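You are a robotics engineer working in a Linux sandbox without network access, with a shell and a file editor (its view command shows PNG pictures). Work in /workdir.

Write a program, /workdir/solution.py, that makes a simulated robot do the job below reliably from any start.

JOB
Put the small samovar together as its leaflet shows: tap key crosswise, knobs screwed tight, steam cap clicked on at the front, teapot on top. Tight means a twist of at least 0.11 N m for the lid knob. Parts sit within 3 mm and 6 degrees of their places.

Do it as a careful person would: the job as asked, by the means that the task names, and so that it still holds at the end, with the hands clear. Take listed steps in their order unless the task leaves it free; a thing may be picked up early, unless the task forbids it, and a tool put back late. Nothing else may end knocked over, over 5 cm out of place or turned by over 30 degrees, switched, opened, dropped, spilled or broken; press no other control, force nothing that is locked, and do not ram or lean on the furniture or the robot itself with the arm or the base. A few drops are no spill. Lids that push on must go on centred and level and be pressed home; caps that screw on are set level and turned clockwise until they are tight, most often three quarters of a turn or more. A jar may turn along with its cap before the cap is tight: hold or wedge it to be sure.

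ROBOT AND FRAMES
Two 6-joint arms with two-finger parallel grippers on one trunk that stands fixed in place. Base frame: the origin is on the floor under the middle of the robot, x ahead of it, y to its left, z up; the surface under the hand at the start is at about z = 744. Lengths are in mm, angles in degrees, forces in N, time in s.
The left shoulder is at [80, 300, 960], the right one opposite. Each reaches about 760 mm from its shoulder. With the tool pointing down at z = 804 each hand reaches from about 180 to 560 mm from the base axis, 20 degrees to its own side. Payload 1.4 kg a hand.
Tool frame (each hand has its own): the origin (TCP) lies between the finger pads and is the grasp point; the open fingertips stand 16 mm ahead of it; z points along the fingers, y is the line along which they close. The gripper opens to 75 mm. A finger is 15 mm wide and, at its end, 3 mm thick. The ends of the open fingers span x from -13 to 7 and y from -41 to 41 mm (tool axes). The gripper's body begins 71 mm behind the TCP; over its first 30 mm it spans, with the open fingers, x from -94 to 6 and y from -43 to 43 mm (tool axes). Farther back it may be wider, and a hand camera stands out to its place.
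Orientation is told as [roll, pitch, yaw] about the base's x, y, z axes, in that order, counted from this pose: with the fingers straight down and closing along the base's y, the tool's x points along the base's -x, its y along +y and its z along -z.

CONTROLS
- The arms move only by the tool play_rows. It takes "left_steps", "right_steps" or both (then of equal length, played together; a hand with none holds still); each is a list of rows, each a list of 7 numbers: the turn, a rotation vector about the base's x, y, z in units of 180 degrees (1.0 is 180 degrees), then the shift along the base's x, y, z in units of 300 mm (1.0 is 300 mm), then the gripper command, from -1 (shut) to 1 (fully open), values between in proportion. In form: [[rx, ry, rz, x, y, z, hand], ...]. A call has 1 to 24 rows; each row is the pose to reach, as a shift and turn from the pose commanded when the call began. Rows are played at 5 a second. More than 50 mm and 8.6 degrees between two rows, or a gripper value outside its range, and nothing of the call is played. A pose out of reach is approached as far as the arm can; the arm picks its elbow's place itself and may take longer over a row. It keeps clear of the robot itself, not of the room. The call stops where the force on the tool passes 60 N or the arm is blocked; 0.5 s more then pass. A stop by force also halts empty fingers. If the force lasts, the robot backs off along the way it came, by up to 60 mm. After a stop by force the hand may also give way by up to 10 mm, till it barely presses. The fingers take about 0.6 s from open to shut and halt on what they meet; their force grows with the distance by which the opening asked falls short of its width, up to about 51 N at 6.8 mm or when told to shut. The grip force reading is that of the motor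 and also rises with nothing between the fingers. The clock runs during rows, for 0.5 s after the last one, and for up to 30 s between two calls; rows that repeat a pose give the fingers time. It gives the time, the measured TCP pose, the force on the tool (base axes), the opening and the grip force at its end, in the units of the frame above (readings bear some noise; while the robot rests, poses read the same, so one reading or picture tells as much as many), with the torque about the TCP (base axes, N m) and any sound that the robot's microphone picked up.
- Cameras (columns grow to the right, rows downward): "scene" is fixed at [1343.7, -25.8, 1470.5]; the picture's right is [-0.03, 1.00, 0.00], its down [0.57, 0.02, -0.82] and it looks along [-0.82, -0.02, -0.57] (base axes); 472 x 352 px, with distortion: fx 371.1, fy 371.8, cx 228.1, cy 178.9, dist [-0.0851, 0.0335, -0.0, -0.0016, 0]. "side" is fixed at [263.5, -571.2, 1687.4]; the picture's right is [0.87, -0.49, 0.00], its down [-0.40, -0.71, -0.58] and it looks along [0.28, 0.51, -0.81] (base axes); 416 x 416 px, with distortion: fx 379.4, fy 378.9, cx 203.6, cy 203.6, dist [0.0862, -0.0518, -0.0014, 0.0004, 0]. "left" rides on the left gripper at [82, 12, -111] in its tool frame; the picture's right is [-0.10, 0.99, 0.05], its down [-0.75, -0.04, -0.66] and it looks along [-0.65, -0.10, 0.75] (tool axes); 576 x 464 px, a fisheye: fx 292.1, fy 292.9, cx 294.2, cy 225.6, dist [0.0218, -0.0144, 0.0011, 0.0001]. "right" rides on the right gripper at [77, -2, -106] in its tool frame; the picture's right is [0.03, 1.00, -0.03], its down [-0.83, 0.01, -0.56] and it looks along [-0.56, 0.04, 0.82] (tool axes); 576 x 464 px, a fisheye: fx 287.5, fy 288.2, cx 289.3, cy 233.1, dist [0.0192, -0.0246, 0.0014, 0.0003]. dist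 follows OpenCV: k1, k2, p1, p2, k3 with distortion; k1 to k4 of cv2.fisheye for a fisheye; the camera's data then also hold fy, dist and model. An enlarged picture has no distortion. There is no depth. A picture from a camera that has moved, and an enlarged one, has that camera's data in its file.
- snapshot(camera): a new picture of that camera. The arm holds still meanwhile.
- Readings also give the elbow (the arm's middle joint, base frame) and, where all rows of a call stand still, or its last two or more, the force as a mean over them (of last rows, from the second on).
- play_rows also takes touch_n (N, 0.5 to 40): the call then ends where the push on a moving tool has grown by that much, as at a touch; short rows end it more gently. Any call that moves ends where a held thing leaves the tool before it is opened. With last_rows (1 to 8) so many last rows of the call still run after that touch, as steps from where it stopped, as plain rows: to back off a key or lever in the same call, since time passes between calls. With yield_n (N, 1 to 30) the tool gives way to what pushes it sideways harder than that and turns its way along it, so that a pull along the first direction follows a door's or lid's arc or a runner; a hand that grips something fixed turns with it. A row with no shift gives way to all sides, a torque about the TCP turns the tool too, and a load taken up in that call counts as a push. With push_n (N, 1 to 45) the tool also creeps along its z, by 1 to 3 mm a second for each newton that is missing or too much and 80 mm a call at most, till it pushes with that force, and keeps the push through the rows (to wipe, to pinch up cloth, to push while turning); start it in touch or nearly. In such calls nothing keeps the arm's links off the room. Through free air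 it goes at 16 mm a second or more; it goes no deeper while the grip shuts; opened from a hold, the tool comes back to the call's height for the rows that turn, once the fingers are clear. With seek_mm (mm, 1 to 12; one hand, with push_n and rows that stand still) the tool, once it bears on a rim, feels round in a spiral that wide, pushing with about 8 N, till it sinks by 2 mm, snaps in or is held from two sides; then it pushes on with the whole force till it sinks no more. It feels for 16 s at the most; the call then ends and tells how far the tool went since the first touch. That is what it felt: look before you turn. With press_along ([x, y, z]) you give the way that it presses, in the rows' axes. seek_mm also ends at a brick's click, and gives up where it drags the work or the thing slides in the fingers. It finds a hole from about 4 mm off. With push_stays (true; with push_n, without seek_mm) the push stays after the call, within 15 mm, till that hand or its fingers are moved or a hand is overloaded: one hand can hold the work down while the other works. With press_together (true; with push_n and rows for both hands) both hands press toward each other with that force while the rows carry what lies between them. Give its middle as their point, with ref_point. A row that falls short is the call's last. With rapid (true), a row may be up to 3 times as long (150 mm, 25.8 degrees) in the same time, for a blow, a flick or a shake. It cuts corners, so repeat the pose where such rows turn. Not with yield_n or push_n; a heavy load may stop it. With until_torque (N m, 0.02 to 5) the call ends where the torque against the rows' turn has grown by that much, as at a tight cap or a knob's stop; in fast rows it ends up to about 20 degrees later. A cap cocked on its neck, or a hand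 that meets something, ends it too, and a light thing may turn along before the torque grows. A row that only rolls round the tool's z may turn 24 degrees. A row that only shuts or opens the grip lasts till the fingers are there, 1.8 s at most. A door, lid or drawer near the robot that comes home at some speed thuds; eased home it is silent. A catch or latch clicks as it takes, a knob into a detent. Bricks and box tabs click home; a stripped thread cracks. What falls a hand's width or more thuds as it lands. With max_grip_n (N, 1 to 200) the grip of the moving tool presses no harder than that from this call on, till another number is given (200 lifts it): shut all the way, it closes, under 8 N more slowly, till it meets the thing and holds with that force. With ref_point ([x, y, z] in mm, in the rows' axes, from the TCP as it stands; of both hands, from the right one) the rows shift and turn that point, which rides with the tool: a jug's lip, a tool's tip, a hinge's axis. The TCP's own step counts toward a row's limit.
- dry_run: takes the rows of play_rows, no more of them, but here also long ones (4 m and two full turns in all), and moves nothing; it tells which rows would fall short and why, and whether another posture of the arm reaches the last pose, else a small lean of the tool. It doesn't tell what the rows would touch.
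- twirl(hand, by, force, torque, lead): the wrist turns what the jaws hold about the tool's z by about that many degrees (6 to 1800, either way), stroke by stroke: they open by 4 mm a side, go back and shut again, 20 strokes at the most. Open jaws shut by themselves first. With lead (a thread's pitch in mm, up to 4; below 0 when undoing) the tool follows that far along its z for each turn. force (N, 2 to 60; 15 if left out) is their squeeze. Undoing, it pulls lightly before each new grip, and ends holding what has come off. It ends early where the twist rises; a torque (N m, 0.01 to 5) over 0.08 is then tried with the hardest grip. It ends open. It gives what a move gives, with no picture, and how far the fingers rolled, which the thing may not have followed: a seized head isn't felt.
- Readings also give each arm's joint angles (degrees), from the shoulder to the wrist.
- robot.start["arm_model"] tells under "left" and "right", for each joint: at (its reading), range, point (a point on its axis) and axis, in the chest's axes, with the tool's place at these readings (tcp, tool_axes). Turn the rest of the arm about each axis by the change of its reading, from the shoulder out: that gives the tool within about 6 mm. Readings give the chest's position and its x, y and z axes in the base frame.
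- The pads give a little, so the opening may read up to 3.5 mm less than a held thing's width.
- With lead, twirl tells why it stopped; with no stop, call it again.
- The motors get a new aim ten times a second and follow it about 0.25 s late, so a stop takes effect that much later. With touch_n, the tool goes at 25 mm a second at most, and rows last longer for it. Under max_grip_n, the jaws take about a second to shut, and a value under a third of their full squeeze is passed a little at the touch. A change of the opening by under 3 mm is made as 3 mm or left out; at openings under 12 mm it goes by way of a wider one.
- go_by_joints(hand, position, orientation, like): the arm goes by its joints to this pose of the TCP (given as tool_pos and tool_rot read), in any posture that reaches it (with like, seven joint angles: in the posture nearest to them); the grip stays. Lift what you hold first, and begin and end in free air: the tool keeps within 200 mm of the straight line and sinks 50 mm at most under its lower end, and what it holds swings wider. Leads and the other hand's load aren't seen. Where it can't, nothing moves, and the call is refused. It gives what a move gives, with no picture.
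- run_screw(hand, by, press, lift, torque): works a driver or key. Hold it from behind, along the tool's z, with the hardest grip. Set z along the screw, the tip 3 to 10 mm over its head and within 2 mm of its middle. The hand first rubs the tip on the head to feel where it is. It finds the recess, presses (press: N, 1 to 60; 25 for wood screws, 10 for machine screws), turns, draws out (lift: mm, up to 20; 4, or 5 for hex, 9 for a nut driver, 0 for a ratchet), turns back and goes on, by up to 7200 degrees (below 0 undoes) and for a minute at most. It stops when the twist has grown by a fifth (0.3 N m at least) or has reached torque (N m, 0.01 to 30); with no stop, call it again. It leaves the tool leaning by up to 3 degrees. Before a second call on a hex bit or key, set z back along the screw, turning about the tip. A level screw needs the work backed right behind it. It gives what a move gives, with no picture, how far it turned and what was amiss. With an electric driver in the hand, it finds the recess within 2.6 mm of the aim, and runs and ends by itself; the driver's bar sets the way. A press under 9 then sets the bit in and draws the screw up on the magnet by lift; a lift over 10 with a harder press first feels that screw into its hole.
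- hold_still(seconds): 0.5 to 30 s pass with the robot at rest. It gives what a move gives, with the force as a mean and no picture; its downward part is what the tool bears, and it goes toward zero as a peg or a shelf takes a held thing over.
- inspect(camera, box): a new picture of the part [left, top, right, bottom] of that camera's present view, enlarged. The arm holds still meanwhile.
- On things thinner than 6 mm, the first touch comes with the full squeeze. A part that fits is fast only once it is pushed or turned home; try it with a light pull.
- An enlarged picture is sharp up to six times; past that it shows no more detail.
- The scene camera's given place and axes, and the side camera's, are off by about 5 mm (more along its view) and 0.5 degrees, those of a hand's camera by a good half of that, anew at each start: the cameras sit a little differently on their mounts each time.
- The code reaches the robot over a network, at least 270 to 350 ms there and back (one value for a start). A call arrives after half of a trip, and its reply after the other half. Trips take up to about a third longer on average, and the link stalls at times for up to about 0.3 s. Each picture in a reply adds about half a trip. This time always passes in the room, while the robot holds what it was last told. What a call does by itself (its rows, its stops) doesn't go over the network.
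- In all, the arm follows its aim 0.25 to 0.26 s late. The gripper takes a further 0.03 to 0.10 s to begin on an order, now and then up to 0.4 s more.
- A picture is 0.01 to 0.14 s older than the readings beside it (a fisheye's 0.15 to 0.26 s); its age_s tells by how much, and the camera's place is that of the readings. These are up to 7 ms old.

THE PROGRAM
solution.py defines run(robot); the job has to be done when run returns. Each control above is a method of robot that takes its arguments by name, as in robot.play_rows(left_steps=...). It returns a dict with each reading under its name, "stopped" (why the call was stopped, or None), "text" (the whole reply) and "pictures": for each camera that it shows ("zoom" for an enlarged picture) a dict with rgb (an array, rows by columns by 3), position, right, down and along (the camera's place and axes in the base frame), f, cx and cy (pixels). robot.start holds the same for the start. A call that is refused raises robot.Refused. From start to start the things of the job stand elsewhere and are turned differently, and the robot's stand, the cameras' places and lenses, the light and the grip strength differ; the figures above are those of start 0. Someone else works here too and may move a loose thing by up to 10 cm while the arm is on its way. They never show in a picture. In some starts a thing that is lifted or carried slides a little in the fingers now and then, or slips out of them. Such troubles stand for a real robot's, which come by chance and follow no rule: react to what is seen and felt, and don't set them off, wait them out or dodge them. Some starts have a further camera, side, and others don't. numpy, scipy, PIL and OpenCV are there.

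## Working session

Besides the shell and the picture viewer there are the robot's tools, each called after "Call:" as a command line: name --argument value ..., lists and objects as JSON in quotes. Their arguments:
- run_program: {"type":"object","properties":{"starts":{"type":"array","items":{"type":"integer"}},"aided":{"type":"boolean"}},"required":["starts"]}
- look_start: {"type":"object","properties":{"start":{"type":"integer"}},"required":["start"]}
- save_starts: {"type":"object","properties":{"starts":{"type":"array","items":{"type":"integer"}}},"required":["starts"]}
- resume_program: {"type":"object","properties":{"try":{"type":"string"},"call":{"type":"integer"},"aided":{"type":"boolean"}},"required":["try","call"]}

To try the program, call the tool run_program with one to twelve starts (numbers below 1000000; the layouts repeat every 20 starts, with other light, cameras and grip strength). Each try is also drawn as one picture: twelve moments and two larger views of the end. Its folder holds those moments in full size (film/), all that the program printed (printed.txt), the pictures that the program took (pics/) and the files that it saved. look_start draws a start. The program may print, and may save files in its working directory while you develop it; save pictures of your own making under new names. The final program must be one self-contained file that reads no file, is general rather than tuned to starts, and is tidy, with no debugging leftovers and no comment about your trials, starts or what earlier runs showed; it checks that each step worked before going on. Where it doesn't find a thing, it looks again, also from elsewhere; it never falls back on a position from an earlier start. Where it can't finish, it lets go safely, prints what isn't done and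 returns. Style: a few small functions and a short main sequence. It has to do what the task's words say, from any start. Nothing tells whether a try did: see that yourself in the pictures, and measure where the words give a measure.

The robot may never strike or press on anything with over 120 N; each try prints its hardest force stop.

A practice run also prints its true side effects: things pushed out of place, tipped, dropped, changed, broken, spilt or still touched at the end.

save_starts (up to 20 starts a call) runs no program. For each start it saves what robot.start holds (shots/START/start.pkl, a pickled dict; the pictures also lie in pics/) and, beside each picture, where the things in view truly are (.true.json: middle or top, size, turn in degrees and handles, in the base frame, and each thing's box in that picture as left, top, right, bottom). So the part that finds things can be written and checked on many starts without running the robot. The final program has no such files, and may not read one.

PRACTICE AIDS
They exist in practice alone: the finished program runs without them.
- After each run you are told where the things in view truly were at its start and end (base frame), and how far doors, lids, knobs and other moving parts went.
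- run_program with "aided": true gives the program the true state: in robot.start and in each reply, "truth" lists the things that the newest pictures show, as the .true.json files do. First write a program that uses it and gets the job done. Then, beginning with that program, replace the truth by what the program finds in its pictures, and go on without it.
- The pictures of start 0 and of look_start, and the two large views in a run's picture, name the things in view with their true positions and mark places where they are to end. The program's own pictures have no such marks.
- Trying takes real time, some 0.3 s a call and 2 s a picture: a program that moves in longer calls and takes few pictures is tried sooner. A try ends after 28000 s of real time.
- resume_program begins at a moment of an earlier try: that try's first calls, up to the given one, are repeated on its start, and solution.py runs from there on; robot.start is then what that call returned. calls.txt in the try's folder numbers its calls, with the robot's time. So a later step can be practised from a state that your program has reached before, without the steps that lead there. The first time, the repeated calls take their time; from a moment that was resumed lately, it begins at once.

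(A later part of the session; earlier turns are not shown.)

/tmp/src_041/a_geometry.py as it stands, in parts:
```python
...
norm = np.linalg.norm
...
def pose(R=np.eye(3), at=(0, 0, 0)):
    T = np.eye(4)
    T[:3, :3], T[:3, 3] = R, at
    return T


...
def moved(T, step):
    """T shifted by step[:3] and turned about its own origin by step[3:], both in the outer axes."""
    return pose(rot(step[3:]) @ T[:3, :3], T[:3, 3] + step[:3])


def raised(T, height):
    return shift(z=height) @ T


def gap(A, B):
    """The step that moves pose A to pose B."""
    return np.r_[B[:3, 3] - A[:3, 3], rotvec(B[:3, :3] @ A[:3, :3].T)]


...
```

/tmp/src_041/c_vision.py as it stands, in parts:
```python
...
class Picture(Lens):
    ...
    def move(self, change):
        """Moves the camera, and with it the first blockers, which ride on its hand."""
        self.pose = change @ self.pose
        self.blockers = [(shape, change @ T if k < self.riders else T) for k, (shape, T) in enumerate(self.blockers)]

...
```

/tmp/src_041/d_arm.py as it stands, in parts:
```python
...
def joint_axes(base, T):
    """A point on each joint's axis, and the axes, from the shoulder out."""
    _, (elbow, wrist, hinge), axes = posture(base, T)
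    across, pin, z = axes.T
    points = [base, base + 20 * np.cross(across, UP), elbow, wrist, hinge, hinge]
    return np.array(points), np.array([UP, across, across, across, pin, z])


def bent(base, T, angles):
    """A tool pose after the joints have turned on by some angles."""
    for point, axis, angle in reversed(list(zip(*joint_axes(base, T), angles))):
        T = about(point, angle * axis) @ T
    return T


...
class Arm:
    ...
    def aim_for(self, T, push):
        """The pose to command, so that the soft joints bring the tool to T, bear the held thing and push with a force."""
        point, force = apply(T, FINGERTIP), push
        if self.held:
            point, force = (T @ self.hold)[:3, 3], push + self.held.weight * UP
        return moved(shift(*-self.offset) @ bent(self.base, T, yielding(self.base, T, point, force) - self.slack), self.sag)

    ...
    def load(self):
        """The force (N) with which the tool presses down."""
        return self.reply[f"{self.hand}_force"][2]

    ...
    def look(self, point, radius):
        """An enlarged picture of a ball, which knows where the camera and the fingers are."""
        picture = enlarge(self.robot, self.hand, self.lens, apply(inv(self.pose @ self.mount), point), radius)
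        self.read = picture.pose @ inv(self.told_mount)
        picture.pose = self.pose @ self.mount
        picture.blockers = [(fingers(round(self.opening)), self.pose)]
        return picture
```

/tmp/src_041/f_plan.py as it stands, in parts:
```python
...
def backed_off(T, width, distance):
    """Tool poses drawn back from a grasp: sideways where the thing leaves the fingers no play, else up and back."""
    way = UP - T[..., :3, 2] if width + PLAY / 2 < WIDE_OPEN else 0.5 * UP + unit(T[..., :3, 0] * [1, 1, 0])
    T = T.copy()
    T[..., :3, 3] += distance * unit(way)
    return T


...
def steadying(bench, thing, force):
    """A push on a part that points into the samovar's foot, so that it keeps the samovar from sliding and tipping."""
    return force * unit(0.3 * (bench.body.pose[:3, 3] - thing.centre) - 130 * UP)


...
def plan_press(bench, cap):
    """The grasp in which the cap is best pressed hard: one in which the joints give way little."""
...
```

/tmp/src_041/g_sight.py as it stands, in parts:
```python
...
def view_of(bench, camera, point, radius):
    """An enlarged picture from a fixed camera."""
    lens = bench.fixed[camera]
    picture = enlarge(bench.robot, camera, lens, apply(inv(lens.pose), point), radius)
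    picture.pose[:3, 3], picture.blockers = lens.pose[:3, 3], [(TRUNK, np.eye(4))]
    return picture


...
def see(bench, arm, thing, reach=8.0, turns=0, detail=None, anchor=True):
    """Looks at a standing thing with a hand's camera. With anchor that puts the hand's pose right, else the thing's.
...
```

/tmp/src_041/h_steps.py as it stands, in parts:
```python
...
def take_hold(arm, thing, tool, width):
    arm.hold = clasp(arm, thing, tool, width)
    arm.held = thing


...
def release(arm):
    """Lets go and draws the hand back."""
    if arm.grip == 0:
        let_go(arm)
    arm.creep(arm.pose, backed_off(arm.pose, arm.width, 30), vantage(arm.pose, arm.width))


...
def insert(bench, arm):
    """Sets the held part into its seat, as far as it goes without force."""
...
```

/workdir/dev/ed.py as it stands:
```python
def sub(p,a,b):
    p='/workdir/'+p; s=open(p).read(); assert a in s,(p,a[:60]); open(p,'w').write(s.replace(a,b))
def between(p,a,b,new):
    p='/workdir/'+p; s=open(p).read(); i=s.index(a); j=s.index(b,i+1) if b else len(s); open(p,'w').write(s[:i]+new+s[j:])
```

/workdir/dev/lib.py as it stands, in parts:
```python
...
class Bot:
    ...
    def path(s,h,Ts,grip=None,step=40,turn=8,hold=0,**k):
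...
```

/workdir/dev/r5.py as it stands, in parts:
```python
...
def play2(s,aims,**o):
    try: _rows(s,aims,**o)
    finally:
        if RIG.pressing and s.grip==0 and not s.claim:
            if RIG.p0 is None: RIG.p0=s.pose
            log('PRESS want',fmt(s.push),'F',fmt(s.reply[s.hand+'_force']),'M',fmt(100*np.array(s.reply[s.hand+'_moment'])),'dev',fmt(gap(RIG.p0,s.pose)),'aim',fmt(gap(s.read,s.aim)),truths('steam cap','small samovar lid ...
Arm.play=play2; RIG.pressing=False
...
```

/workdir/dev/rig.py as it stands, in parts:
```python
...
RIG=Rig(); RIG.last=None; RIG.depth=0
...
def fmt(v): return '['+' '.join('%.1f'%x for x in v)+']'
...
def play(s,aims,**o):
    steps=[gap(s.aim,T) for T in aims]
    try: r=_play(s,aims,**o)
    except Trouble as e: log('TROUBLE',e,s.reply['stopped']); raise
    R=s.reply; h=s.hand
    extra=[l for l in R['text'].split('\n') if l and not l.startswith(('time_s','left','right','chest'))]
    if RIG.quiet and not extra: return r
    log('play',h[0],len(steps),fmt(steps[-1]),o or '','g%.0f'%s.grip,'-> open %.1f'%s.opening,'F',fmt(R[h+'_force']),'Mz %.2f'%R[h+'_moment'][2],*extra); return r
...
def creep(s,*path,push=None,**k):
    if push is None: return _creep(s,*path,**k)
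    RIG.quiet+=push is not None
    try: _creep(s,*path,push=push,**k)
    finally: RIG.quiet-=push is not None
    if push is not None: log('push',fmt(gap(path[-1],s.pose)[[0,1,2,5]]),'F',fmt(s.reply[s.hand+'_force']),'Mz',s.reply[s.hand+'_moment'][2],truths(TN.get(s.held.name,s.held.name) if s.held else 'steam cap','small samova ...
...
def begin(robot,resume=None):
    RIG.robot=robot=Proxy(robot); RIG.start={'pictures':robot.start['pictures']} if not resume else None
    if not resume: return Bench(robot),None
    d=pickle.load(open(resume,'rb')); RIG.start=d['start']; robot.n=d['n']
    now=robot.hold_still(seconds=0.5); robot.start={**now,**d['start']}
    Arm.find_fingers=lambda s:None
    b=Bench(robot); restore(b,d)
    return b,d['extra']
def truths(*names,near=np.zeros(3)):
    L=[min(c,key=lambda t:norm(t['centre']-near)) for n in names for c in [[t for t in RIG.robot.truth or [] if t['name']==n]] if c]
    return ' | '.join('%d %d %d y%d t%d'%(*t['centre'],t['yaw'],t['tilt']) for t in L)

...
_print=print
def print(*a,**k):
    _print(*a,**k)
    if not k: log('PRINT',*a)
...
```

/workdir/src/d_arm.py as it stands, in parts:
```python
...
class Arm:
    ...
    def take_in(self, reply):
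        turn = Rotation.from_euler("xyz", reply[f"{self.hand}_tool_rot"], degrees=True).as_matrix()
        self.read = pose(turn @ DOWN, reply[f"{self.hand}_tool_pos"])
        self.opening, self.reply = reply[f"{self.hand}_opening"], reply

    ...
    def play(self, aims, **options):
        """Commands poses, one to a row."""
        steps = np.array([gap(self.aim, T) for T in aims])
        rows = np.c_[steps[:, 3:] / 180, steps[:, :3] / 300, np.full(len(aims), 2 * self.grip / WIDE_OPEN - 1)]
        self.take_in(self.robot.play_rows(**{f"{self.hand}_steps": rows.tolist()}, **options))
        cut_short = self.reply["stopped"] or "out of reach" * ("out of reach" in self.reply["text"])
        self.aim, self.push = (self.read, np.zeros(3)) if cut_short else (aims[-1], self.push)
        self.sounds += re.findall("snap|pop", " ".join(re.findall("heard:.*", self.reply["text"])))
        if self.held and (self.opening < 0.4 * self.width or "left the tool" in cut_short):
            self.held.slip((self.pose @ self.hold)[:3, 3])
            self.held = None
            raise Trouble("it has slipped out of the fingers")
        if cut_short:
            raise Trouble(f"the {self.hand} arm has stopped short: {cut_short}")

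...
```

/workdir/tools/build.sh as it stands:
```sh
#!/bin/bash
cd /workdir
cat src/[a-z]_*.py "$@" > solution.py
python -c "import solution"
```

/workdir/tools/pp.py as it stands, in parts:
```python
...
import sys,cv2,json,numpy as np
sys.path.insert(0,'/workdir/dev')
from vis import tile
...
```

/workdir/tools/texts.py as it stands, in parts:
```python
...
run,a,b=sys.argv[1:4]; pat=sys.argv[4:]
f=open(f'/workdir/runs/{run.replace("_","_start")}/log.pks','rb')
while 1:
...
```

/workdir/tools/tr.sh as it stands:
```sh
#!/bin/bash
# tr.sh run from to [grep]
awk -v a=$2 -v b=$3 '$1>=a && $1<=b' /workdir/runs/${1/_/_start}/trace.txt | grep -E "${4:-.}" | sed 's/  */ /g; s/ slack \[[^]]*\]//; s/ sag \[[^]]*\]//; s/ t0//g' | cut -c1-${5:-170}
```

View /workdir/runs/042_start100/film/11_566s.png

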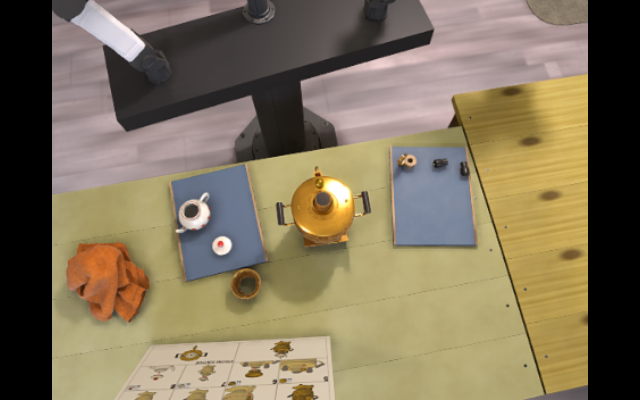

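```bash
cd /workdir; cat dev/proxy.py; tools/tr.sh 042_100 139 176 'PRESS|TROUBLE|play|withdrawn' 260 | tail -32
```

```text
import pickle, cv2, numpy as np
class Proxy:
    """Logs every call; pictures are kept as JPEG."""
    def __init__(s,robot): s.r=robot; s.start=robot.start; s.Refused=robot.Refused; s.st=robot.start; s.tag=''; s.f=open('log.pks','wb'); s.n=0; s.truth=robot.start.get('truth'); s.extra=None
    def __getattr__(s,name):
        def call(**k):
            r=getattr(s.r,name)(**k); s.n+=1
            if 'left_tool_pos' in r: s.st=r
            if r.get('truth'): s.truth=r['truth']
            e=dict(call=name,args=k,n=s.n,name=s.tag,cam=k.get('camera'),text=r.get('text'),truth=r.get('truth'),st={a:b for a,b in s.st.items() if a not in('pictures','arm_model','truth')})
            for d in (r.get('pictures') or {}).values():
                e['pic']={**d,'rgb':cv2.imencode('.jpg',d['rgb'],[1,96,cv2.IMWRITE_JPEG_SAMPLING_FACTOR,cv2.IMWRITE_JPEG_SAMPLING_FACTOR_444])[1]}
            s.note(e); return r
        return call
    def note(s,e): pickle.dump(e,s.f); s.f.flush()
def read_log(path):
    out=[]
    with open(path,'rb') as f:
        while 1:
            try: e=pickle.load(f)
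            except (EOFError,pickle.UnpicklingError): return out
            if 'pic' in e: e['pic']['rgb']=cv2.imdecode(e['pic']['rgb'],1)
            out.append(e)
149 play r 8 [-7.6 -9.3 -23.1 -3.0 3.0 -0.7] g0 -> open 17.8 F [7.9 3.0 5.1] Mz -0.06
149 PRESS want [0.3 -0.0 -4.0] F [7.9 3.0 5.1] M [-8.0 10.0 -6.0] dev [-60.3 -98.0 35.1 -3.1 4.3 84.7] aim [-8.6 -7.6 -21.6 -2.8 3.1 -0.5] 509 -8 913 y22 | 556 -16 905 y-99 | 524 -10 843 y-101 J [26.8 39.0 0.0 70.1 40.0 62.2 -37.6] []
150 play r 8 [-9.0 -9.8 -20.6 -3.0 3.1 -0.6] g0 -> open 17.8 F [1.7 1.1 8.1] Mz -0.01
150 PRESS want [0.6 -0.1 -8.0] F [1.7 1.1 8.1] M [5.0 9.0 -1.0] dev [-60.5 -98.4 33.6 -3.4 4.6 84.6] aim [-17.4 -17.1 -40.7 -5.4 6.1 -1.0] 509 -8 913 y22 | 556 -16 905 y-99 | 524 -10 843 y-101 J [26.9 39.3 0.0 69.8 40.3 62.5 -37.7] []
151 play r 8 [-9.9 -10.3 -19.4 -3.0 3.1 -0.5] g0 -> open 17.8 F [-5.2 -2.7 10.5] Mz 0.00
151 PRESS want [0.9 -0.1 -12.0] F [-5.2 -2.7 10.5] M [11.0 1.0 0.0] dev [-60.5 -99.2 31.9 -3.4 4.7 84.6] aim [-27.4 -26.6 -58.4 -8.4 9.1 -1.5] 509 -8 913 y23 | 556 -16 905 y-99 | 524 -10 843 y-101 J [26.8 39.2 0.0 70.2 40.1 62.6 -37.8] []
152 play r 7 [-10.8 -10.7 -18.2 -3.0 3.0 -0.4] g0 -> open 17.8 F [1.3 1.5 15.3] Mz -0.01
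152 PRESS want [1.2 -0.2 -16.0] F [1.3 1.5 15.3] M [6.0 10.0 -1.0] dev [-61.0 -99.9 31.2 -3.4 4.7 84.5] aim [-37.6 -36.5 -75.9 -11.4 12.2 -1.8] 509 -8 913 y22 t1 | 556 -16 905 y-99 | 524 -10 843 y-101 J [26.8 39.1 0.0 70.7 39.7 62.7 -37.6] []
153 play r 7 [-11.5 -11.0 -16.9 -3.1 3.0 -0.3] g0 -> open 17.8 F [2.3 2.1 19.8] Mz 0.04
153 PRESS want [1.6 -0.2 -19.9] F [2.3 2.1 19.8] M [16.0 1.0 4.0] dev [-62.4 -100.7 28.7 -3.3 5.8 84.5] aim [-47.8 -46.8 -90.2 -13.9 14.4 -2.1] 509 -8 913 y22 | 556 -16 905 y-99 | 524 -10 843 y-101 J [26.8 39.6 0.0 69.9 40.9 62.8 -37.7] []
154 play r 7 [-12.2 -11.3 -15.6 -3.1 3.0 -0.2] g0 -> open 17.8 F [-3.8 -0.5 21.1] Mz 0.03
154 PRESS want [1.9 -0.3 -23.9] F [-3.8 -0.5 21.1] M [22.0 -7.0 3.0] dev [-63.4 -101.4 26.6 -3.3 6.2 84.6] aim [-59.0 -57.4 -103.7 -16.8 17.1 -2.3] 509 -8 913 y22 | 556 -16 905 y-99 | 524 -10 843 y-101 J [26.8 39.8 0.0 70.0 41.1 62.9 -37.8] []
155 play r 7 [-12.8 -11.6 -14.2 -3.1 3.0 -0.1] g0 -> open 17.8 F [-3.3 -1.0 23.6] Mz 0.07
155 PRESS want [2.2 -0.3 -27.9] F [-3.3 -1.0 23.6] M [30.0 -17.0 7.0] dev [-64.0 -102.1 20.8 -3.2 6.9 84.5] aim [-71.2 -68.3 -112.1 -19.5 19.6 -2.3] 509 -8 913 y22 | 556 -16 905 y-99 | 524 -10 843 y-101 J [26.9 40.3 0.0 70.2 41.0 63.1 -37.7] []
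156 play r 7 [-13.2 -11.8 -12.8 -3.1 3.1 0.0] g0 -> open 17.8 F [-1.1 2.1 28.4] Mz 0.03
156 PRESS want [2.5 -0.4 -31.9] F [-1.1 2.1 28.4] M [34.0 -10.0 3.0] dev [-64.2 -102.5 19.8 -3.4 7.1 84.3] aim [-84.2 -79.7 -123.9 -22.4 22.6 -2.2] 509 -9 913 y22 | 556 -16 905 y-99 | 524 -10 843 y-101 J [26.9 40.4 0.0 70.3 41.0 63.3 -37.7] []
157 play r 7 [-13.6 -11.9 -11.4 -3.0 3.1 0.1] g0 -> open 17.8 F [-0.6 1.5 32.2] Mz 0.04
157 PRESS want [2.8 -0.4 -35.9] F [-0.6 1.5 32.2] M [34.0 -10.0 4.0] dev [-64.5 -102.7 18.4 -3.6 7.1 84.5] aim [-97.5 -91.4 -133.9 -25.4 25.7 -2.3] 509 -9 913 y22 t1 | 556 -16 905 y-99 | 524 -10 843 y-101 J [26.9 40.3 0.0 70.7 40.7 63.4 -37.9] []
158 TROUBLE the right arm has stopped short: stopped in row 7 (right hand): the arm was blocked; the commanded pose is now the measured one stopped in row 7 (right hand): the arm was blocked; the commanded pose is now the measured one
158 PRESS want [0.0 0.0 0.0] F [-1.2 -0.1 0.7] M [-1.0 -3.0 10.0] dev [-60.3 -94.4 33.4 -2.6 3.5 85.0] aim [0.0 0.0 0.0 0.0 0.0 0.0] 509 -6 913 y21 | 557 -14 905 y-101 | 524 -9 843 y-101 J [27.0 39.1 0.0 70.5 38.9 61.6 -37.4] ['snap']
159 play r 2 [0.1 -0.3 0.6 0.1 -0.1 -0.0] g0 -> open 17.8 F [-0.1 -0.6 2.1] Mz 0.02 stops so far: 1
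160 play r 1 [0.0 0.0 0.0 0.0 0.0 0.0] g33 -> open 32.8 F [-1.0 1.1 0.8] Mz -0.01 stops so far: 1
161 play r 5 [4.5 -3.5 15.5 -0.7 -1.1 -0.4] g33 -> open 32.8 F [-6.1 -2.5 -1.3] Mz 0.06 stops so far: 1
162 play r 24 [-9.1 -16.8 50.0 -0.2 0.9 0.2] g33 -> open 32.8 F [1.2 0.6 -0.4] Mz -0.03 stops so far: 1
163 play r 20 [-274.5 -598.8 76.8 0.2 19.7 -137.1] g33 -> open 32.8 F [-1.9 5.8 -5.1] Mz -0.02 stops so far: 1
163 withdrawn right
164 play l 2 [-0.6 -1.2 0.6 0.3 0.1 0.0] g0 -> open 14.8 F [-0.5 -0.2 0.2] Mz -0.02 stops so far: 1
165 play l 1 [0.0 0.0 0.0 0.0 0.0 0.0] g28 -> open 27.8 F [-0.1 0.2 0.0] Mz 0.02 stops so far: 1
166 play l 5 [-0.6 0.7 18.2 -0.4 -0.7 -0.2] g28 -> open 27.8 F [-5.1 3.1 -1.0] Mz -0.01 stops so far: 1
167 play l 24 [-20.2 3.8 47.1 0.5 0.8 0.3] g28 -> open 27.8 F [-4.3 3.6 -1.4] Mz -0.04 stops so far: 1
168 play l 18 [-337.9 544.5 108.2 -9.8 19.6 75.9] g28 -> open 27.8 F [-3.6 -6.6 -5.8] Mz 0.01 stops so far: 1
168 withdrawn left
```

```bash
cd /workdir; cat > tools/sync.py <<'E'
"""sync.py run hand from to: read minus believed command"""
import sys,pickle; sys.path[:0]=['/workdir','/workdir/dev']
import numpy as np, solution as S
from scipy.spatial.transform import Rotation
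np.set_printoptions(precision=1,suppress=True,linewidth=200)
run,hand,a,b=sys.argv[1:5]
f=open(f'/workdir/runs/{run.replace("_","_start")}/log.pks','rb'); aim=None
while 1:
    try: e=pickle.load(f)
    except EOFError: break
    if 'st' not in e: continue
    st=e['st']; R=S.pose(Rotation.from_euler('xyz',st[hand+'_tool_rot'],degrees=True).as_matrix()@S.DOWN,st[hand+'_tool_pos'])
    if aim is None: aim=R
    if e['call']=='play_rows' and hand+'_steps' in e['args']:
        r=np.array(e['args'][hand+'_steps'][-1]); aim=S.moved(aim,np.r_[300*r[3:6],180*r[:3]])
        if st['stopped']: aim=R
        if int(a)<=e['n']<=int(b): print(e['n'],len(e['args'][hand+'_steps']),R[:3,3],'read-aim',S.gap(aim,R),'F',st[hand+'_force'],st[hand+'_joint angles'],(st['stopped'] or '')[:70])
E
python tools/sync.py 042_100 right 146 215; python tools/sync.py 042_101 left 140 215;
```

```text
146 15 [503.9 -19.  942.9] read-aim [ 0.2  0.  -0.8 -0.3  0.1  0. ] F [0.1, -0.3, -0.3] [26.4, 38.1, 0.0, 67.0, 44.7, 61.9, -38.2] 
147 19 [506.  -12.8 923.7] read-aim [ 0.4 -0.4 -1.2 -0.2  0.  -0.2] F [1.2, 0.9, -0.3] [27.0, 39.3, 0.0, 69.5, 40.6, 62.2, -37.6] 
148 1 [505.5 -12.5 924.1] read-aim [-0.1 -0.1 -0.8 -0.3  0.1 -0.1] F [-1.7, 0.0, 0.6] [27.0, 39.3, 0.0, 69.3, 40.8, 62.2, -37.5] 
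149 8 [506.6 -14.1 923.4] read-aim [ 8.6  7.6 21.6  2.8 -3.1  0.5] F [7.9, 3.0, 5.1] [26.8, 39.0, 0.0, 70.1, 40.0, 62.2, -37.6] 
150 8 [506.4 -14.4 921.9] read-aim [17.4 17.1 40.7  5.4 -6.1  1. ] F [1.7, 1.1, 8.1] [26.9, 39.3, 0.0, 69.8, 40.3, 62.5, -37.7] 
151 8 [506.4 -15.2 920.2] read-aim [27.4 26.6 58.4  8.4 -9.1  1.5] F [-5.2, -2.7, 10.5] [26.8, 39.2, 0.0, 70.2, 40.1, 62.6, -37.8] 
152 7 [505.9 -15.9 919.5] read-aim [ 37.6  36.5  75.9  11.4 -12.2   1.8] F [1.3, 1.5, 15.3] [26.8, 39.1, 0.0, 70.7, 39.7, 62.7, -37.6] 
153 7 [504.5 -16.7 916.9] read-aim [ 47.8  46.8  90.2  13.9 -14.4   2.1] F [2.3, 2.1, 19.8] [26.8, 39.6, 0.0, 69.9, 40.9, 62.8, -37.7] 
154 7 [503.5 -17.4 914.8] read-aim [ 59.   57.4 103.7  16.8 -17.1   2.3] F [-3.8, -0.5, 21.1] [26.8, 39.8, 0.0, 70.0, 41.1, 62.9, -37.8] 
155 7 [502.9 -18.1 909. ] read-aim [ 71.2  68.3 112.1  19.5 -19.6   2.3] F [-3.3, -1.0, 23.6] [26.9, 40.3, 0.0, 70.2, 41.0, 63.1, -37.7] 
156 7 [502.7 -18.5 908. ] read-aim [ 84.2  79.7 123.9  22.4 -22.6   2.2] F [-1.1, 2.1, 28.4] [26.9, 40.4, 0.0, 70.3, 41.0, 63.3, -37.7] 
157 7 [502.4 -18.7 906.6] read-aim [ 97.5  91.4 133.9  25.4 -25.7   2.3] F [-0.6, 1.5, 32.2] [26.9, 40.3, 0.0, 70.7, 40.7, 63.4, -37.9] 
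158 7 [506.6 -10.5 921.7] read-aim [0. 0. 0. 0. 0. 0.] F [-1.2, -0.1, 0.7] [27.0, 39.1, 0.0, 70.5, 38.9, 61.6, -37.4] stopped in row 7 (right hand): the arm was blocked; the commanded pose
159 2 [507.4 -11.9 921.6] read-aim [ 0.7 -1.1 -0.7 -0.7  0.1  0.1] F [-0.1, -0.6, 2.1] [26.9, 39.3, 0.0, 70.0, 39.5, 62.0, -37.7] 
160 1 [507.7 -12.8 920.5] read-aim [ 1.  -2.  -1.8 -1.  -0.1 -0.2] F [-1.0, 1.1, 0.8] [27.0, 39.3, 0.0, 70.2, 39.4, 62.5, -37.6] 
161 5 [506.1 -21.4 922. ] read-aim [ -5.1  -7.1 -15.7  -2.5   1.9  -0.4] F [-6.1, -2.5, -1.3] [26.7, 39.5, 0.0, 68.7, 42.8, 63.9, -38.3] 
162 24 [497.  -39.4 970.2] read-aim [ -5.1  -8.3 -17.5  -3.2   2.1  -0.4] F [1.2, 0.6, -0.4] [25.3, 36.9, 0.0, 61.4, 54.6, 63.5, -39.8] 
163 20 [ 223.5 -637.6 1047. ] read-aim [ -4.1  -7.7 -17.5   3.5   0.5  -0.2] F [-1.9, 5.8, -5.1] [-64.9, 13.7, 0.0, 74.1, 70.0, 88.8, 1.8] 
183 19 [528.5 -32.2 975.4] read-aim [ -4.2  -9.4 -15.8  -1.    3.3  -1. ] F [-7.7, -5.4, -4.4] [29.0, 43.0, 0.0, 49.7, 54.8, 87.4, -1.0] 
184 1 [528.9 -32.9 975.5] read-aim [ -3.8 -10.1 -15.7  -0.9   3.2  -1.1] F [-0.2, 1.0, -0.6] [29.0, 42.9, 0.0, 49.7, 54.8, 87.5, -0.9] 
187 9 [ 538.1 -233.8  817.9] read-aim [ -5.   -6.1 -15.7   0.8   3.5   0. ] F [0.7, 0.3, 1.0] [6.7, 31.7, 0.0, 111.2, -5.0, 86.7, 0.1] 
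188 1 [ 537.4 -234.8  816.8] read-aim [ -5.7  -7.1 -16.8   0.5   3.6  -0.2] F [-1.0, 0.6, -0.2] [6.7, 31.7, 0.0, 111.5, -5.2, 87.0, 0.1] 
190 3 [ 562.1 -235.3  786.2] read-aim [ -6.8  -9.5 -17.8   0.8   3.9  -0.5] F [-6.5, -1.4, 1.1] [6.4, 40.2, 0.0, 105.2, -7.2, 87.2, -0.1] 
191 15 [ 567.5 -234.2  784.4] read-aim [ -4.9  -9.  -17.8   0.4   3.9  -0.4] F [-0.1, 0.4, 0.8] [6.6, 41.3, 0.0, 103.6, -6.6, 87.5, -0.3] 
192 4 [ 564.8 -238.9  774. ] read-aim [ -2.8  -4.4 -11.    0.5   3.1  -0. ] F [-1.4, 1.1, 2.1] [5.7, 43.1, 0.0, 101.2, -3.2, 86.1, -0.4] 
194 19 [ 574.3 -235.4  783.7] read-aim [ -4.1  -9.3 -17.3   0.3   3.9  -0.5] F [0.2, -1.3, -0.3] [6.4, 42.5, 0.0, 101.5, -5.8, 87.5, -0.5] 
195 18 [ 591.2 -232.2  774.5] read-aim [ -4.8  -9.1 -17.6   0.6   3.9  -0.5] F [0.6, 0.0, 0.3] [6.5, 46.6, 0.0, 96.3, -4.8, 87.3, -0.3] 
196 4 [ 592.2 -236.6  770.1] read-aim [ 0.9 -4.1 -5.   0.8  2.2 -0.3] F [3.5, 1.3, 0.0] [5.6, 48.0, 0.0, 93.5, -1.4, 86.1, 0.0] 
197 6 [ 588.7 -243.1  771.2] read-aim [ -3.6  -7.7 -17.6   0.7   3.3   0. ] F [-2.5, -0.6, -0.7] [4.5, 47.9, 0.0, 92.3, 1.9, 84.8, 0.1] 
198 24 [ 567.  -248.9  817.8] read-aim [ -7.   -8.3 -19.6   0.4   4.2  -0.3] F [-0.2, 0.2, -0.7] [4.1, 39.2, 0.0, 94.9, 10.1, 84.7, -0.4] 
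199 16 [ 233.5 -643.6 1046.8] read-aim [ -3.1  -7.3 -16.3   3.4   0.4  -0.6] F [-1.0, 3.3, -4.0] [-63.8, 16.0, 0.0, 71.1, 70.6, 89.3, 3.0] 
209 17 [ 574.8 -247.3  806.7] read-aim [ -6.7 -10.5 -15.9   0.4   4.   -1.1] F [-5.4, -0.4, 0.3] [4.6, 39.2, 0.0, 101.2, -2.5, 85.5, -2.0] 
211 3 [ 597.6 -237.1  790. ] read-aim [-5.1 -9.2 -5.1  0.4  3.6 -1.1] F [-6.7, -0.5, 6.1] [5.7, 45.5, 0.0, 94.0, -1.6, 86.4, -1.4] 
212 15 [ 600.6 -234.9  776.4] read-aim [ -5.6  -7.7 -16.9   0.6   3.7  -0.3] F [-0.6, -0.3, 0.1] [5.7, 47.9, 0.0, 93.3, -3.3, 85.8, -1.8] 
213 4 [ 599.3 -237.7  770. ] read-aim [-1.4 -2.5 -7.   0.8  2.7 -0.3] F [-7.3, 0.3, 3.8] [5.1, 49.4, 0.0, 90.6, 0.4, 84.6, -1.3] 
215 18 [ 605.7 -240.   775.1] read-aim [ -4.8  -8.1 -16.8   0.4   3.8  -0.4] F [0.3, -0.4, -0.1] [5.2, 48.9, 0.0, 91.4, -2.1, 85.7, -2.3] 
140 1 [491.9  22.4 926.1] read-aim [-0.2 -0.4 -0.2 -0.3  0.1 -0.1] F [0.7, -0.5, -0.3] [32.8, 45.7, 0.0, 53.5, 57.9, 88.2, -7.4] 
141 7 [491.8  22.9 924.9] read-aim [ 8.4 -5.2 17.4 -1.9 -2.9 -0. ] F [-1.6, 1.8, 3.0] [32.7, 45.6, 0.0, 54.0, 57.6, 88.2, -7.4] 
142 7 [490.8  22.2 924. ] read-aim [ 17.4 -11.4  33.4  -3.9  -5.9  -0.1] F [2.2, -0.5, 9.1] [32.9, 45.6, 0.0, 54.0, 57.7, 88.1, -7.4] 
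143 6 [490.   22.3 922.9] read-aim [ 27.1 -17.2  48.2  -5.8  -8.9  -0.1] F [-0.1, 1.2, 11.0] [32.8, 45.7, 0.0, 54.1, 57.8, 88.0, -7.4] 
144 6 [488.3  22.3 921.4] read-aim [ 36.4 -23.4  61.6  -7.6 -11.8  -0.1] F [-2.4, 1.7, 13.3] [32.9, 45.5, 0.0, 54.7, 57.6, 88.0, -7.4] 
145 6 [487.4  21.7 920.5] read-aim [ 46.9 -30.4  74.7  -9.5 -14.8  -0.2] F [-3.5, 2.0, 16.6] [33.0, 45.9, 0.0, 54.3, 58.0, 88.0, -7.4] 
146 6 [486.3  22.5 917.9] read-aim [ 57.5 -36.4  85.1 -11.3 -17.5  -0.2] F [2.1, -1.0, 22.2] [33.0, 45.9, 0.0, 54.6, 58.0, 87.8, -7.4] 
147 6 [485.3  21.8 915.6] read-aim [ 68.5 -44.   94.8 -13.2 -20.4  -0.2] F [-0.4, 0.9, 24.5] [33.1, 46.2, 0.0, 54.7, 58.0, 87.8, -7.3] 
148 6 [484.5  21.7 911.2] read-aim [ 79.9 -51.2 101.3 -14.9 -23.1  -0.1] F [2.2, -1.4, 26.7] [33.1, 46.7, 0.0, 54.6, 58.1, 87.7, -7.2] 
149 6 [483.8  21.3 906.1] read-aim [ 91.6 -58.9 106.1 -16.8 -25.9  -0.1] F [2.5, -0.7, 28.3] [33.2, 47.0, 0.0, 55.2, 57.6, 87.6, -7.2] 
150 6 [483.3  20.9 905.3] read-aim [103.6 -66.6 114.3 -18.8 -29.   -0.2] F [8.5, -5.0, 36.6] [33.2, 47.0, 0.0, 55.3, 57.5, 87.5, -7.2] 
151 6 [482.9  21.1 904.1] read-aim [115.7 -73.9 121.  -20.7 -31.8  -0.2] F [1.2, -0.3, 36.6] [33.2, 47.4, 0.0, 55.0, 57.9, 87.4, -7.2] 
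152 6 [492.5  19.1 920.9] read-aim [0. 0. 0. 0. 0. 0.] F [-0.4, 0.0, 1.7] [32.9, 45.9, 0.0, 54.5, 56.5, 88.0, -7.1] stopped in row 6 (left hand): the arm was blocked; the commanded pose 
153 2 [492.1  19.4 920.8] read-aim [-1.1 -0.5 -0.6 -0.1  0.3 -0.2] F [-2.4, 1.2, 2.9] [32.9, 46.0, 0.0, 54.3, 56.7, 87.9, -7.2] 
154 1 [491.1  18.2 920.7] read-aim [-2.1 -1.7 -0.7 -0.4  0.7 -0.4] F [-3.1, 1.6, 1.5] [32.9, 46.0, 0.0, 54.2, 56.9, 87.4, -7.1] 
155 5 [486.9  20.9 923.7] read-aim [ -9.4   1.8 -15.2   1.4   2.5  -0.8] F [-9.7, 5.1, -3.8] [32.8, 46.8, 0.0, 51.7, 60.3, 86.7, -8.0] 
156 24 [473.1  27.5 970.8] read-aim [-10.9   1.9 -19.5   1.6   3.5  -0.4] F [1.6, -2.0, 0.8] [33.0, 48.3, 0.0, 37.8, 74.8, 86.9, -7.3] 
157 18 [ 207.2  628.7 1040.9] read-aim [-11.4   2.2 -18.6  -3.    0.7  -1. ] F [-1.7, -5.2, -4.5] [-66.1, 7.1, 0.0, 84.0, 64.0, 88.6, -3.9] 
```

```bash
cd /workdir; cat > tools/lags.py <<'E'
import sys,pickle,glob; sys.path[:0]=['/workdir','/workdir/dev']
import numpy as np, solution as S
from scipy.spatial.transform import Rotation
np.set_printoptions(precision=1,suppress=True,linewidth=200)
def lag(sh,R,aim):
    q=np.zeros(6)
    for _ in range(25):
        T=S.bent(sh,R,q); P,A=S.joint_axes(sh,T)
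        J=np.r_[np.radians(np.cross(A,T[:3,3]-P)).T,A.T]; q=q+0.7*np.linalg.solve(J,S.gap(T,aim))
    return q
for path in sorted(sum([glob.glob(f'/workdir/runs/{r}_*/log.pks') for r in sys.argv[1:]],[])):
    f=open(path,'rb'); aim={}; best=None; prev={}
    while 1:
        try: e=pickle.load(f)
        except Exception: break
        if 'st' not in e: continue
        st=e['st']
        for hand in S.HANDS:
            if hand+'_tool_rot' not in st: continue
            R=S.pose(Rotation.from_euler('xyz',st[hand+'_tool_rot'],degrees=True).as_matrix()@S.DOWN,st[hand+'_tool_pos']); sh=np.array([60,300 if hand=='left' else -300,960.])
            aim.setdefault(hand,R)
            if e['call']=='play_rows' and hand+'_steps' in e['args']:
                r=np.array(e['args'][hand+'_steps'][-1]); aim[hand]=S.moved(aim[hand],np.r_[300*r[3:6],180*r[:3]])
                if st['stopped']:
                    if 'blocked' in st['stopped'] and hand in prev:
                        g=S.gap(aim[hand],prev[hand]); print(path[14:-8],'BLOCK',e['n'],lag(sh,prev[hand],aim[hand]),'%.0f mm %.0f deg'%(S.norm(g[:3]),S.norm(g[3:])),st['stopped'][:17],len(e['args'][hand+'_steps']))
                    aim[hand]=R
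                else:
                    g=S.gap(aim[hand],R)
                    if best is None or S.norm(g[:3])>best[0]: best=(S.norm(g[:3]),S.norm(g[3:]),e['n'],sh,R,aim[hand],st[hand+'_force'],'snap' in st['text'])
                prev[hand]=R
    if best and best[0]>60: print(path[14:-8],'ok',best[2],lag(*best[3:6]),'%.0f mm %.0f deg'%best[:2],best[6],'r %.0f'%S.norm((best[4][:3,3]-best[3])[:2]),best[7])
E
python tools/lags.py 03[3-9] 04[0-3]
```

```text
033_start61 ok 400 [1801.   755.6 -435.9  763.2  360.3 1801.5] 107 mm 3 deg [3.5, -0.7, -1.4] r 495 False
033_start62 ok 682 [-1.   8.6  4.3 20.5  1.6 -0.6] 133 mm 33 deg [-5.1, 1.9, 37.8] r 480 True
033_start71 ok 499 [-0.9 11.8  7.3  7.  -2.8 -0.1] 141 mm 26 deg [-0.5, 1.6, 37.1] r 462 True
033_start74 ok 640 [-0.5  8.6  5.5  2.1  2.3 -0.4] 90 mm 16 deg [-3.5, -0.4, 32.8] r 382 True
033_start85 ok 435 [-0.2  5.9  4.8  9.6  1.2  0.3] 106 mm 20 deg [-1.5, 1.4, 16.3] r 513 False
033_start87 ok 411 [ 0.2  5.8  3.7  5.8 -1.7  1.1] 80 mm 15 deg [-0.1, -0.9, 17.2] r 483 False
033_start88 ok 713 [-0.3  9.3  5.9  0.5  0.6 -0.3] 96 mm 16 deg [-1.9, 0.0, 31.6] r 416 True
033_start89 BLOCK 446 [-0.7  6.5  1.9 -4.4  0.2 -0.3] 31 mm 4 deg stopped in row 5  19
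033_start89 BLOCK 461 [ -0.5   7.8   3.1 -11.8   0.9  -0.4] 45 mm 1 deg stopped in row 4  4
033_start89 BLOCK 501 [-0.2  5.6  0.9 -2.5  0.3  0.6] 24 mm 4 deg stopped in row 15 19
033_start89 ok 385 [-0.1  4.7  3.2  3.5  0.8  1.4] 62 mm 11 deg [-2.6, 1.2, 14.5] r 452 False
033_start92 ok 351 [ 0.4  5.2  3.9  6.9 -0.6  1.2] 77 mm 16 deg [2.9, -0.3, 15.5] r 474 False
033_start93 ok 463 [ 0.4 13.6  9.6  1.3 -1.1 -0. ] 139 mm 25 deg [-4.7, 1.0, 50.0] r 380 True
034_start62 ok 318 [-0.2  6.2  4.8  8.8  1.6  0.8] 105 mm 20 deg [-2.5, -1.2, 13.9] r 528 False
035_start62 ok 319 [ 0.3  7.   4.9 10.6  1.5  0.6] 109 mm 23 deg [-3.6, -1.1, 16.4] r 515 False
036_start62 ok 342 [-1.1  3.2  1.8 10.5  4.3 -0.5] 94 mm 16 deg [4.5, -1.4, 5.4] r 668 False
037_start61 ok 628 [-0.1  6.9  3.9  6.6  0.4 -0.1] 92 mm 17 deg [2.5, -1.2, 18.1] r 503 True
037_start64 BLOCK 473 [-3.3 11.6 44.1 -7.1 26.5 -1.3] 294 mm 55 deg stopped in row 10 10
037_start64 BLOCK 484 [ 75.1  20.7  50.1 -12.2  23.  -29.8] 356 mm 123 deg stopped in row 19 19
037_start64 BLOCK 498 [  1.4  11.6   6.3 -11.6   0.5  -1.2] 63 mm 7 deg stopped in row 4  4
037_start64 BLOCK 523 [ 49.8 -20.4 -16.9   0.   30.3 -71. ] 328 mm 117 deg stopped in row 4  18
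037_start65 ok 499 [ 0.3  3.4  1.4  8.7 -1.   0.1] 80 mm 13 deg [-0.9, -0.8, 7.0] r 639 False
037_start68 ok 614 [-0.   7.4  4.6  0.   0.1  0.2] 76 mm 12 deg [-1.8, -0.4, 25.3] r 409 True
037_start72 ok 538 [-0.2 10.5  7.2  0.6  0.6 -0.2] 107 mm 18 deg [-4.3, -0.1, 38.0] r 383 True
037_start73 ok 539 [  0.1   8.1   6.3   7.9 -11.    0.6] 118 mm 25 deg [-0.4, -0.8, 31.0] r 374 True
037_start80 BLOCK 664 [ 0.6 14.1  8.6 17.9  3.9  0. ] 216 mm 41 deg stopped in row 7  7
037_start80 ok 663 [ 0.5 12.6  7.6 16.1  3.5  0. ] 195 mm 36 deg [-0.9, 0.4, 32.6] r 553 False
037_start88 ok 629 [-0.2  9.1  6.5  0.1  0.2  0. ] 98 mm 16 deg [-1.7, -1.2, 30.9] r 420 True
037_start89 ok 89 [ 6.0e+02  1.5e+16 -3.1e+16  1.6e+16  5.6e+02  1.9e+03] 478 mm 74 deg [0.6, 0.5, -1.5] r 534 False
042_start100 BLOCK 158 [-0.8 13.3  8.4 17.  12.5 -0.7] 209 mm 40 deg stopped in row 7  7
042_start100 ok 157 [-0.7 11.9  7.5 15.3 11.2 -0.6] 189 mm 36 deg [-0.6, 1.5, 32.2] r 524 False
042_start101 BLOCK 152 [-0.2 14.9 10.  16.9  0.2 -0.3] 199 mm 42 deg stopped in row 6  6
042_start101 ok 151 [-0.1 13.5  9.1 15.4  0.1 -0.3] 183 mm 38 deg [1.2, -0.3, 36.6] r 507 False
042_start110 ok 173 [-0.4  5.7  3.4  6.9 -2.  -0. ] 89 mm 16 deg [0.4, 1.1, 14.4] r 529 True
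043_start101 BLOCK 157 [-0.2 14.7  9.5 17.4  0.4 -0.4] 196 mm 42 deg stopped in row 6  6
043_start101 ok 155 [-0.1 13.3  8.6 15.9  0.2 -0.4] 180 mm 38 deg [-2.6, 1.7, 40.0] r 507 False
```

```bash
cd /workdir; cat > dev/r6.py <<'E'
def run(robot):
    b,_=begin(robot,'/workdir/runs/042_start101/cp_137.pkl'); cap=b.cap; move=plan_press(b,cap); arm=move.arm
    def tell(tag): _print(tag,'F',arm.reply['left_force'],fmt(gap(tool,arm.pose)),'t',arm.reply['time_s'],truths('steam cap','small samovar lid'),[l for l in arm.reply['text'].split('\n') if l and not l.startswith(('time_s','left','right','chest'))])
    arm.creep(backed_off(cap.pose @ move.grasp, move.width, 20))
    take_hold(arm,cap,cap.pose@move.grasp,move.width)
    tool=raised(arm.pose,-2)
    try:
        for force in range(4,33,4): arm.play(arm.rows([tool],4,steadying(b,cap,force)))
        tell(32)
        for force in range(36,65,4):
            up=arm.rows([tool],18,steadying(b,cap,force)); down=arm.rows([tool],25,steadying(b,cap,32))
            rows=up+up[-1:]*4+down
            arm.play(rows); tell((force,len(rows)))
            if b.clicked or arm.load<10: break
        for force in range(28, -1, -4):
            arm.play(arm.rows([tool], 4, steadying(b, cap, force)), max_grip_n=force + 4)
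        release(arm); see(b,arm,cap); tell('end')
    except Trouble as e: tell(e)
E
tools/build.sh dev/rig.py dev/r6.py
```

```text
(no output)
```

Call:
resume_program --try "042_start101" --call 137 --aided true

```text
start 101: the program crashed; ended at 404 s after 20 calls; force stops 0; side effects: sv lid is still touched; sv vent is still touched; sv urn is still touched; picture: runs/044_start101/film.png
truly, at the start (base frame, mm): small samovar middle [479.0, 29.0, 839.0], turned 84.0 degrees; tap key middle [385.0, 172.0, 756.0], turned 29.0 degrees; small samovar lid middle [517.0, 345.0, 764.0], turned 98.0 degrees; samovar crown middle [589.0, -146.0, 767.0], turned -173.0 degrees; spotted teapot middle [533.0, -260.0, 778.0], turned -140.0 degrees; spotted teapot lid middle [429.0, -231.0, 763.0], turned 178.0 degrees; lid knob middle [295.0, 301.0, 759.0], turned 114.0 degrees; lid knob middle [315.0, 277.0, 759.0], turned 37.0 degrees; steam cap middle [443.0, -164.0, 757.0], turned -134.0 degrees; teapot board middle [539.0, -211.0, 745.0], turned -80.0 degrees; samovar lid board middle [405.0, 286.0, 754.0], turned -69.0 degrees; orange t-shirt middle [674.0, -487.0, 771.0], its own corners (two of the hem, then the upper outer ends) [[698.0, -563.0, 740.0], [672.0, -495.0, 740.0], [758.0, -415.0, 740.0], [613.0, -559.0, 740.0]], the middle of its top edge [675.0, -401.0, 744.0], 21% lying open
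truly, at the end (base frame, mm): small samovar middle [478.0, 28.0, 839.0], turned 85.0 degrees; tap key middle [385.0, 172.0, 756.0], turned 29.0 degrees; small samovar lid middle [445.0, 31.0, 900.0], turned 86.0 degrees; samovar crown middle [589.0, -146.0, 767.0], turned -173.0 degrees; spotted teapot middle [533.0, -260.0, 778.0], turned -140.0 degrees; spotted teapot lid middle [429.0, -231.0, 763.0], turned 178.0 degrees; lid knob middle [295.0, 301.0, 759.0], turned 114.0 degrees; lid knob middle [315.0, 277.0, 759.0], turned 37.0 degrees; steam cap middle [493.0, 28.0, 909.0], turned -63.0 degrees; teapot board middle [539.0, -211.0, 745.0], turned -80.0 degrees; samovar lid board middle [405.0, 286.0, 754.0], turned -69.0 degrees; samovar leaflet middle [832.0, -44.0, 872.0], turned -66.0 degrees
32 F [2.4, -0.2, 26.2] [-7.4 -0.2 -15.9 1.0 2.3 -0.4] t 397.7 493 28 909 y-64 t0 | 445 31 900 y86 t0 []
(36, 8) F [-0.8, 1.1, 24.7] [-7.1 0.3 -16.0 1.1 2.5 -0.3] t 400.1 493 28 909 y-63 t0 | 445 31 900 y86 t0 []
(40, 10) F [-0.3, 1.4, 26.3] [-7.4 -0.2 -16.0 0.9 2.5 -0.3] t 403.0 493 28 909 y-63 t0 | 445 31 900 y86 t0 []
Traceback (most recent call last):
  File "solution.py", line 2200, in run
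    arm.play(rows); tell((force,len(rows)))
    ~~~~~~~~^^^^^^
  File "solution.py", line 2094, in play
    try: r=_play(s,aims,**o)
           ~~~~~^^^^^^^^^^^^
  File "solution.py", line 779, in play
    self.take_in(self.robot.play_rows(**{f"{self.hand}_steps": rows.tolist()}, **options))
                 ~~~~~~~~~~~~~~~~~~~~^^^^^^^^^^^^^^^^^^^^^^^^^^^^^^^^^^^^^^^^^^^^^^^^^^^^
  File "/workdir/dev/proxy.py", line 7, in call
    r=getattr(s.r,name)(**k); s.n+=1
Refused: row 9 steps farther than a row can; nothing moved
```

```bash
cd /workdir; python - <<'E'
import sys; sys.path.insert(0,'dev')
from ed import *
sub('dev/r6.py',"""            up=arm.rows([tool],18,steadying(b,cap,force)); down=arm.rows([tool],25,steadying(b,cap,32))
            rows=up+up[-1:]*4+down
""","""            rows=[arm.aim_for(tool,steadying(b,cap,f)) for f in np.interp(range(1,21),[0,9,13,20],[32,force,force,32])]
""")
E
tools/build.sh dev/rig.py dev/r6.py
```

```text
(no output)
```

Call:
resume_program --try "042_start101" --call 137 --aided true

```text
start 101: the program ran to its end; ended at 423 s after 22 calls; force stops 0; side effects: sv lid is still touched; sv vent is still touched; sv urn is still touched; picture: runs/045_start101/film.png
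truly, at the start (base frame, mm): small samovar middle [479.0, 29.0, 839.0], turned 84.0 degrees; tap key middle [385.0, 172.0, 756.0], turned 29.0 degrees; small samovar lid middle [517.0, 345.0, 764.0], turned 98.0 degrees; samovar crown middle [589.0, -146.0, 767.0], turned -173.0 degrees; spotted teapot middle [533.0, -260.0, 778.0], turned -140.0 degrees; spotted teapot lid middle [429.0, -231.0, 763.0], turned 178.0 degrees; lid knob middle [295.0, 301.0, 759.0], turned 114.0 degrees; lid knob middle [315.0, 277.0, 759.0], turned 37.0 degrees; steam cap middle [443.0, -164.0, 757.0], turned -134.0 degrees; teapot board middle [539.0, -211.0, 745.0], turned -80.0 degrees; samovar lid board middle [405.0, 286.0, 754.0], turned -69.0 degrees; orange t-shirt middle [674.0, -487.0, 771.0], its own corners (two of the hem, then the upper outer ends) [[698.0, -563.0, 740.0], [672.0, -495.0, 740.0], [758.0, -415.0, 740.0], [613.0, -559.0, 740.0]], the middle of its top edge [675.0, -401.0, 744.0], 21% lying open
truly, at the end (base frame, mm): small samovar middle [478.0, 28.0, 839.0], turned 85.0 degrees; tap key middle [385.0, 172.0, 756.0], turned 29.0 degrees; small samovar lid middle [447.0, 31.0, 900.0], turned 82.0 degrees; samovar crown middle [589.0, -146.0, 767.0], turned -173.0 degrees; spotted teapot middle [533.0, -260.0, 778.0], turned -140.0 degrees; spotted teapot lid middle [429.0, -231.0, 763.0], turned 178.0 degrees; lid knob middle [295.0, 301.0, 759.0], turned 114.0 degrees; lid knob middle [315.0, 277.0, 759.0], turned 37.0 degrees; steam cap middle [495.0, 24.0, 909.0], turned -63.0 degrees; teapot board middle [539.0, -211.0, 745.0], turned -80.0 degrees; samovar lid board middle [405.0, 286.0, 754.0], turned -69.0 degrees; samovar leaflet middle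 [832.0, -44.0, 872.0], turned -66.0 degrees
32 F [-1.9, 1.4, 24.8] [-7.8 -1.2 -15.1 0.9 2.5 -0.4] t 390.1 492 27 909 y-64 t0 | 445 30 900 y86 t0 []
(36, 20) F [-2.2, 1.5, 26.1] [-7.5 -1.0 -15.3 0.9 2.5 -0.3] t 395.1 492 27 909 y-64 t0 | 445 30 900 y86 t0 []
(40, 20) F [2.3, -0.6, 27.8] [-7.6 -1.2 -15.2 0.9 2.4 -0.2] t 399.9 492 27 909 y-64 t0 | 445 30 900 y86 t0 []
(44, 20) F [-1.4, 1.0, 26.3] [-7.7 -1.2 -15.3 0.9 2.6 -0.2] t 404.8 492 27 909 y-64 t0 | 445 30 900 y86 t0 []
(48, 20) F [5.2, -3.6, 28.1] [-7.1 -0.4 -15.3 0.8 2.7 -0.0] t 409.8 492 27 909 y-63 t0 | 445 30 900 y86 t0 []
(52, 20) F [-2.7, 1.4, 25.4] [-7.7 -1.1 -15.5 0.7 2.4 -0.1] t 414.7 492 27 909 y-63 t0 | 445 30 900 y86 t0 []
(56, 20) F [2.2, -1.6, 28.2] [-7.8 -1.3 -15.6 0.7 2.3 -0.1] t 419.6 492 27 909 y-63 t1 | 445 30 900 y86 t0 []
the left arm has stopped short: stopped in row 11 (left hand): the arm was blocked; the commanded pose is now the measured one F [-0.5, 1.7, 3.2] [1.3 -4.5 -2.6 -0.9 -0.4 0.0] t 422.6 495 24 909 y-63 t0 | 447 31 900 y82 t0 ['stops so far: 1', 'stopped in row 11 (left hand): the arm was blocked; the commanded pose is now the measured one']
```

```bash
cd /workdir; cat > dev/r6.py <<'E'
def run(robot):
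    b,_=begin(robot,'/workdir/runs/042_start101/cp_137.pkl'); cap=b.cap; move=plan_press(b,cap); arm=move.arm
    def tell(tag): _print(tag,'F',arm.reply['left_force'],fmt(gap(tool,arm.pose)),'t',arm.reply['time_s'],truths('steam cap','small samovar lid'),[l for l in arm.reply['text'].split('\n') if l and not l.startswith(('time_s','left','right','chest'))])
    def shots():
        arm.look(cap.centre,28)
        for c in b.fixed: view_of(b,c,cap.centre,70)
        _print('shots',RIG.robot.n)
    arm.creep(backed_off(cap.pose @ move.grasp, move.width, 20))
    take_hold(arm,cap,cap.pose@move.grasp,move.width)
    tool=raised(arm.pose,-2); shots(); _print(move.lean)
    try:
        for force in range(4,17,4): arm.play(arm.rows([tool],4,steadying(b,cap,force)))
        tell(16); shots()
        for force in range(20,41,4): arm.play(arm.rows([tool],4,steadying(b,cap,force)))
        tell(40); shots()
    except Trouble as e: tell(e)
E
tools/build.sh dev/rig.py dev/r6.py
```

```text
(no output)
```

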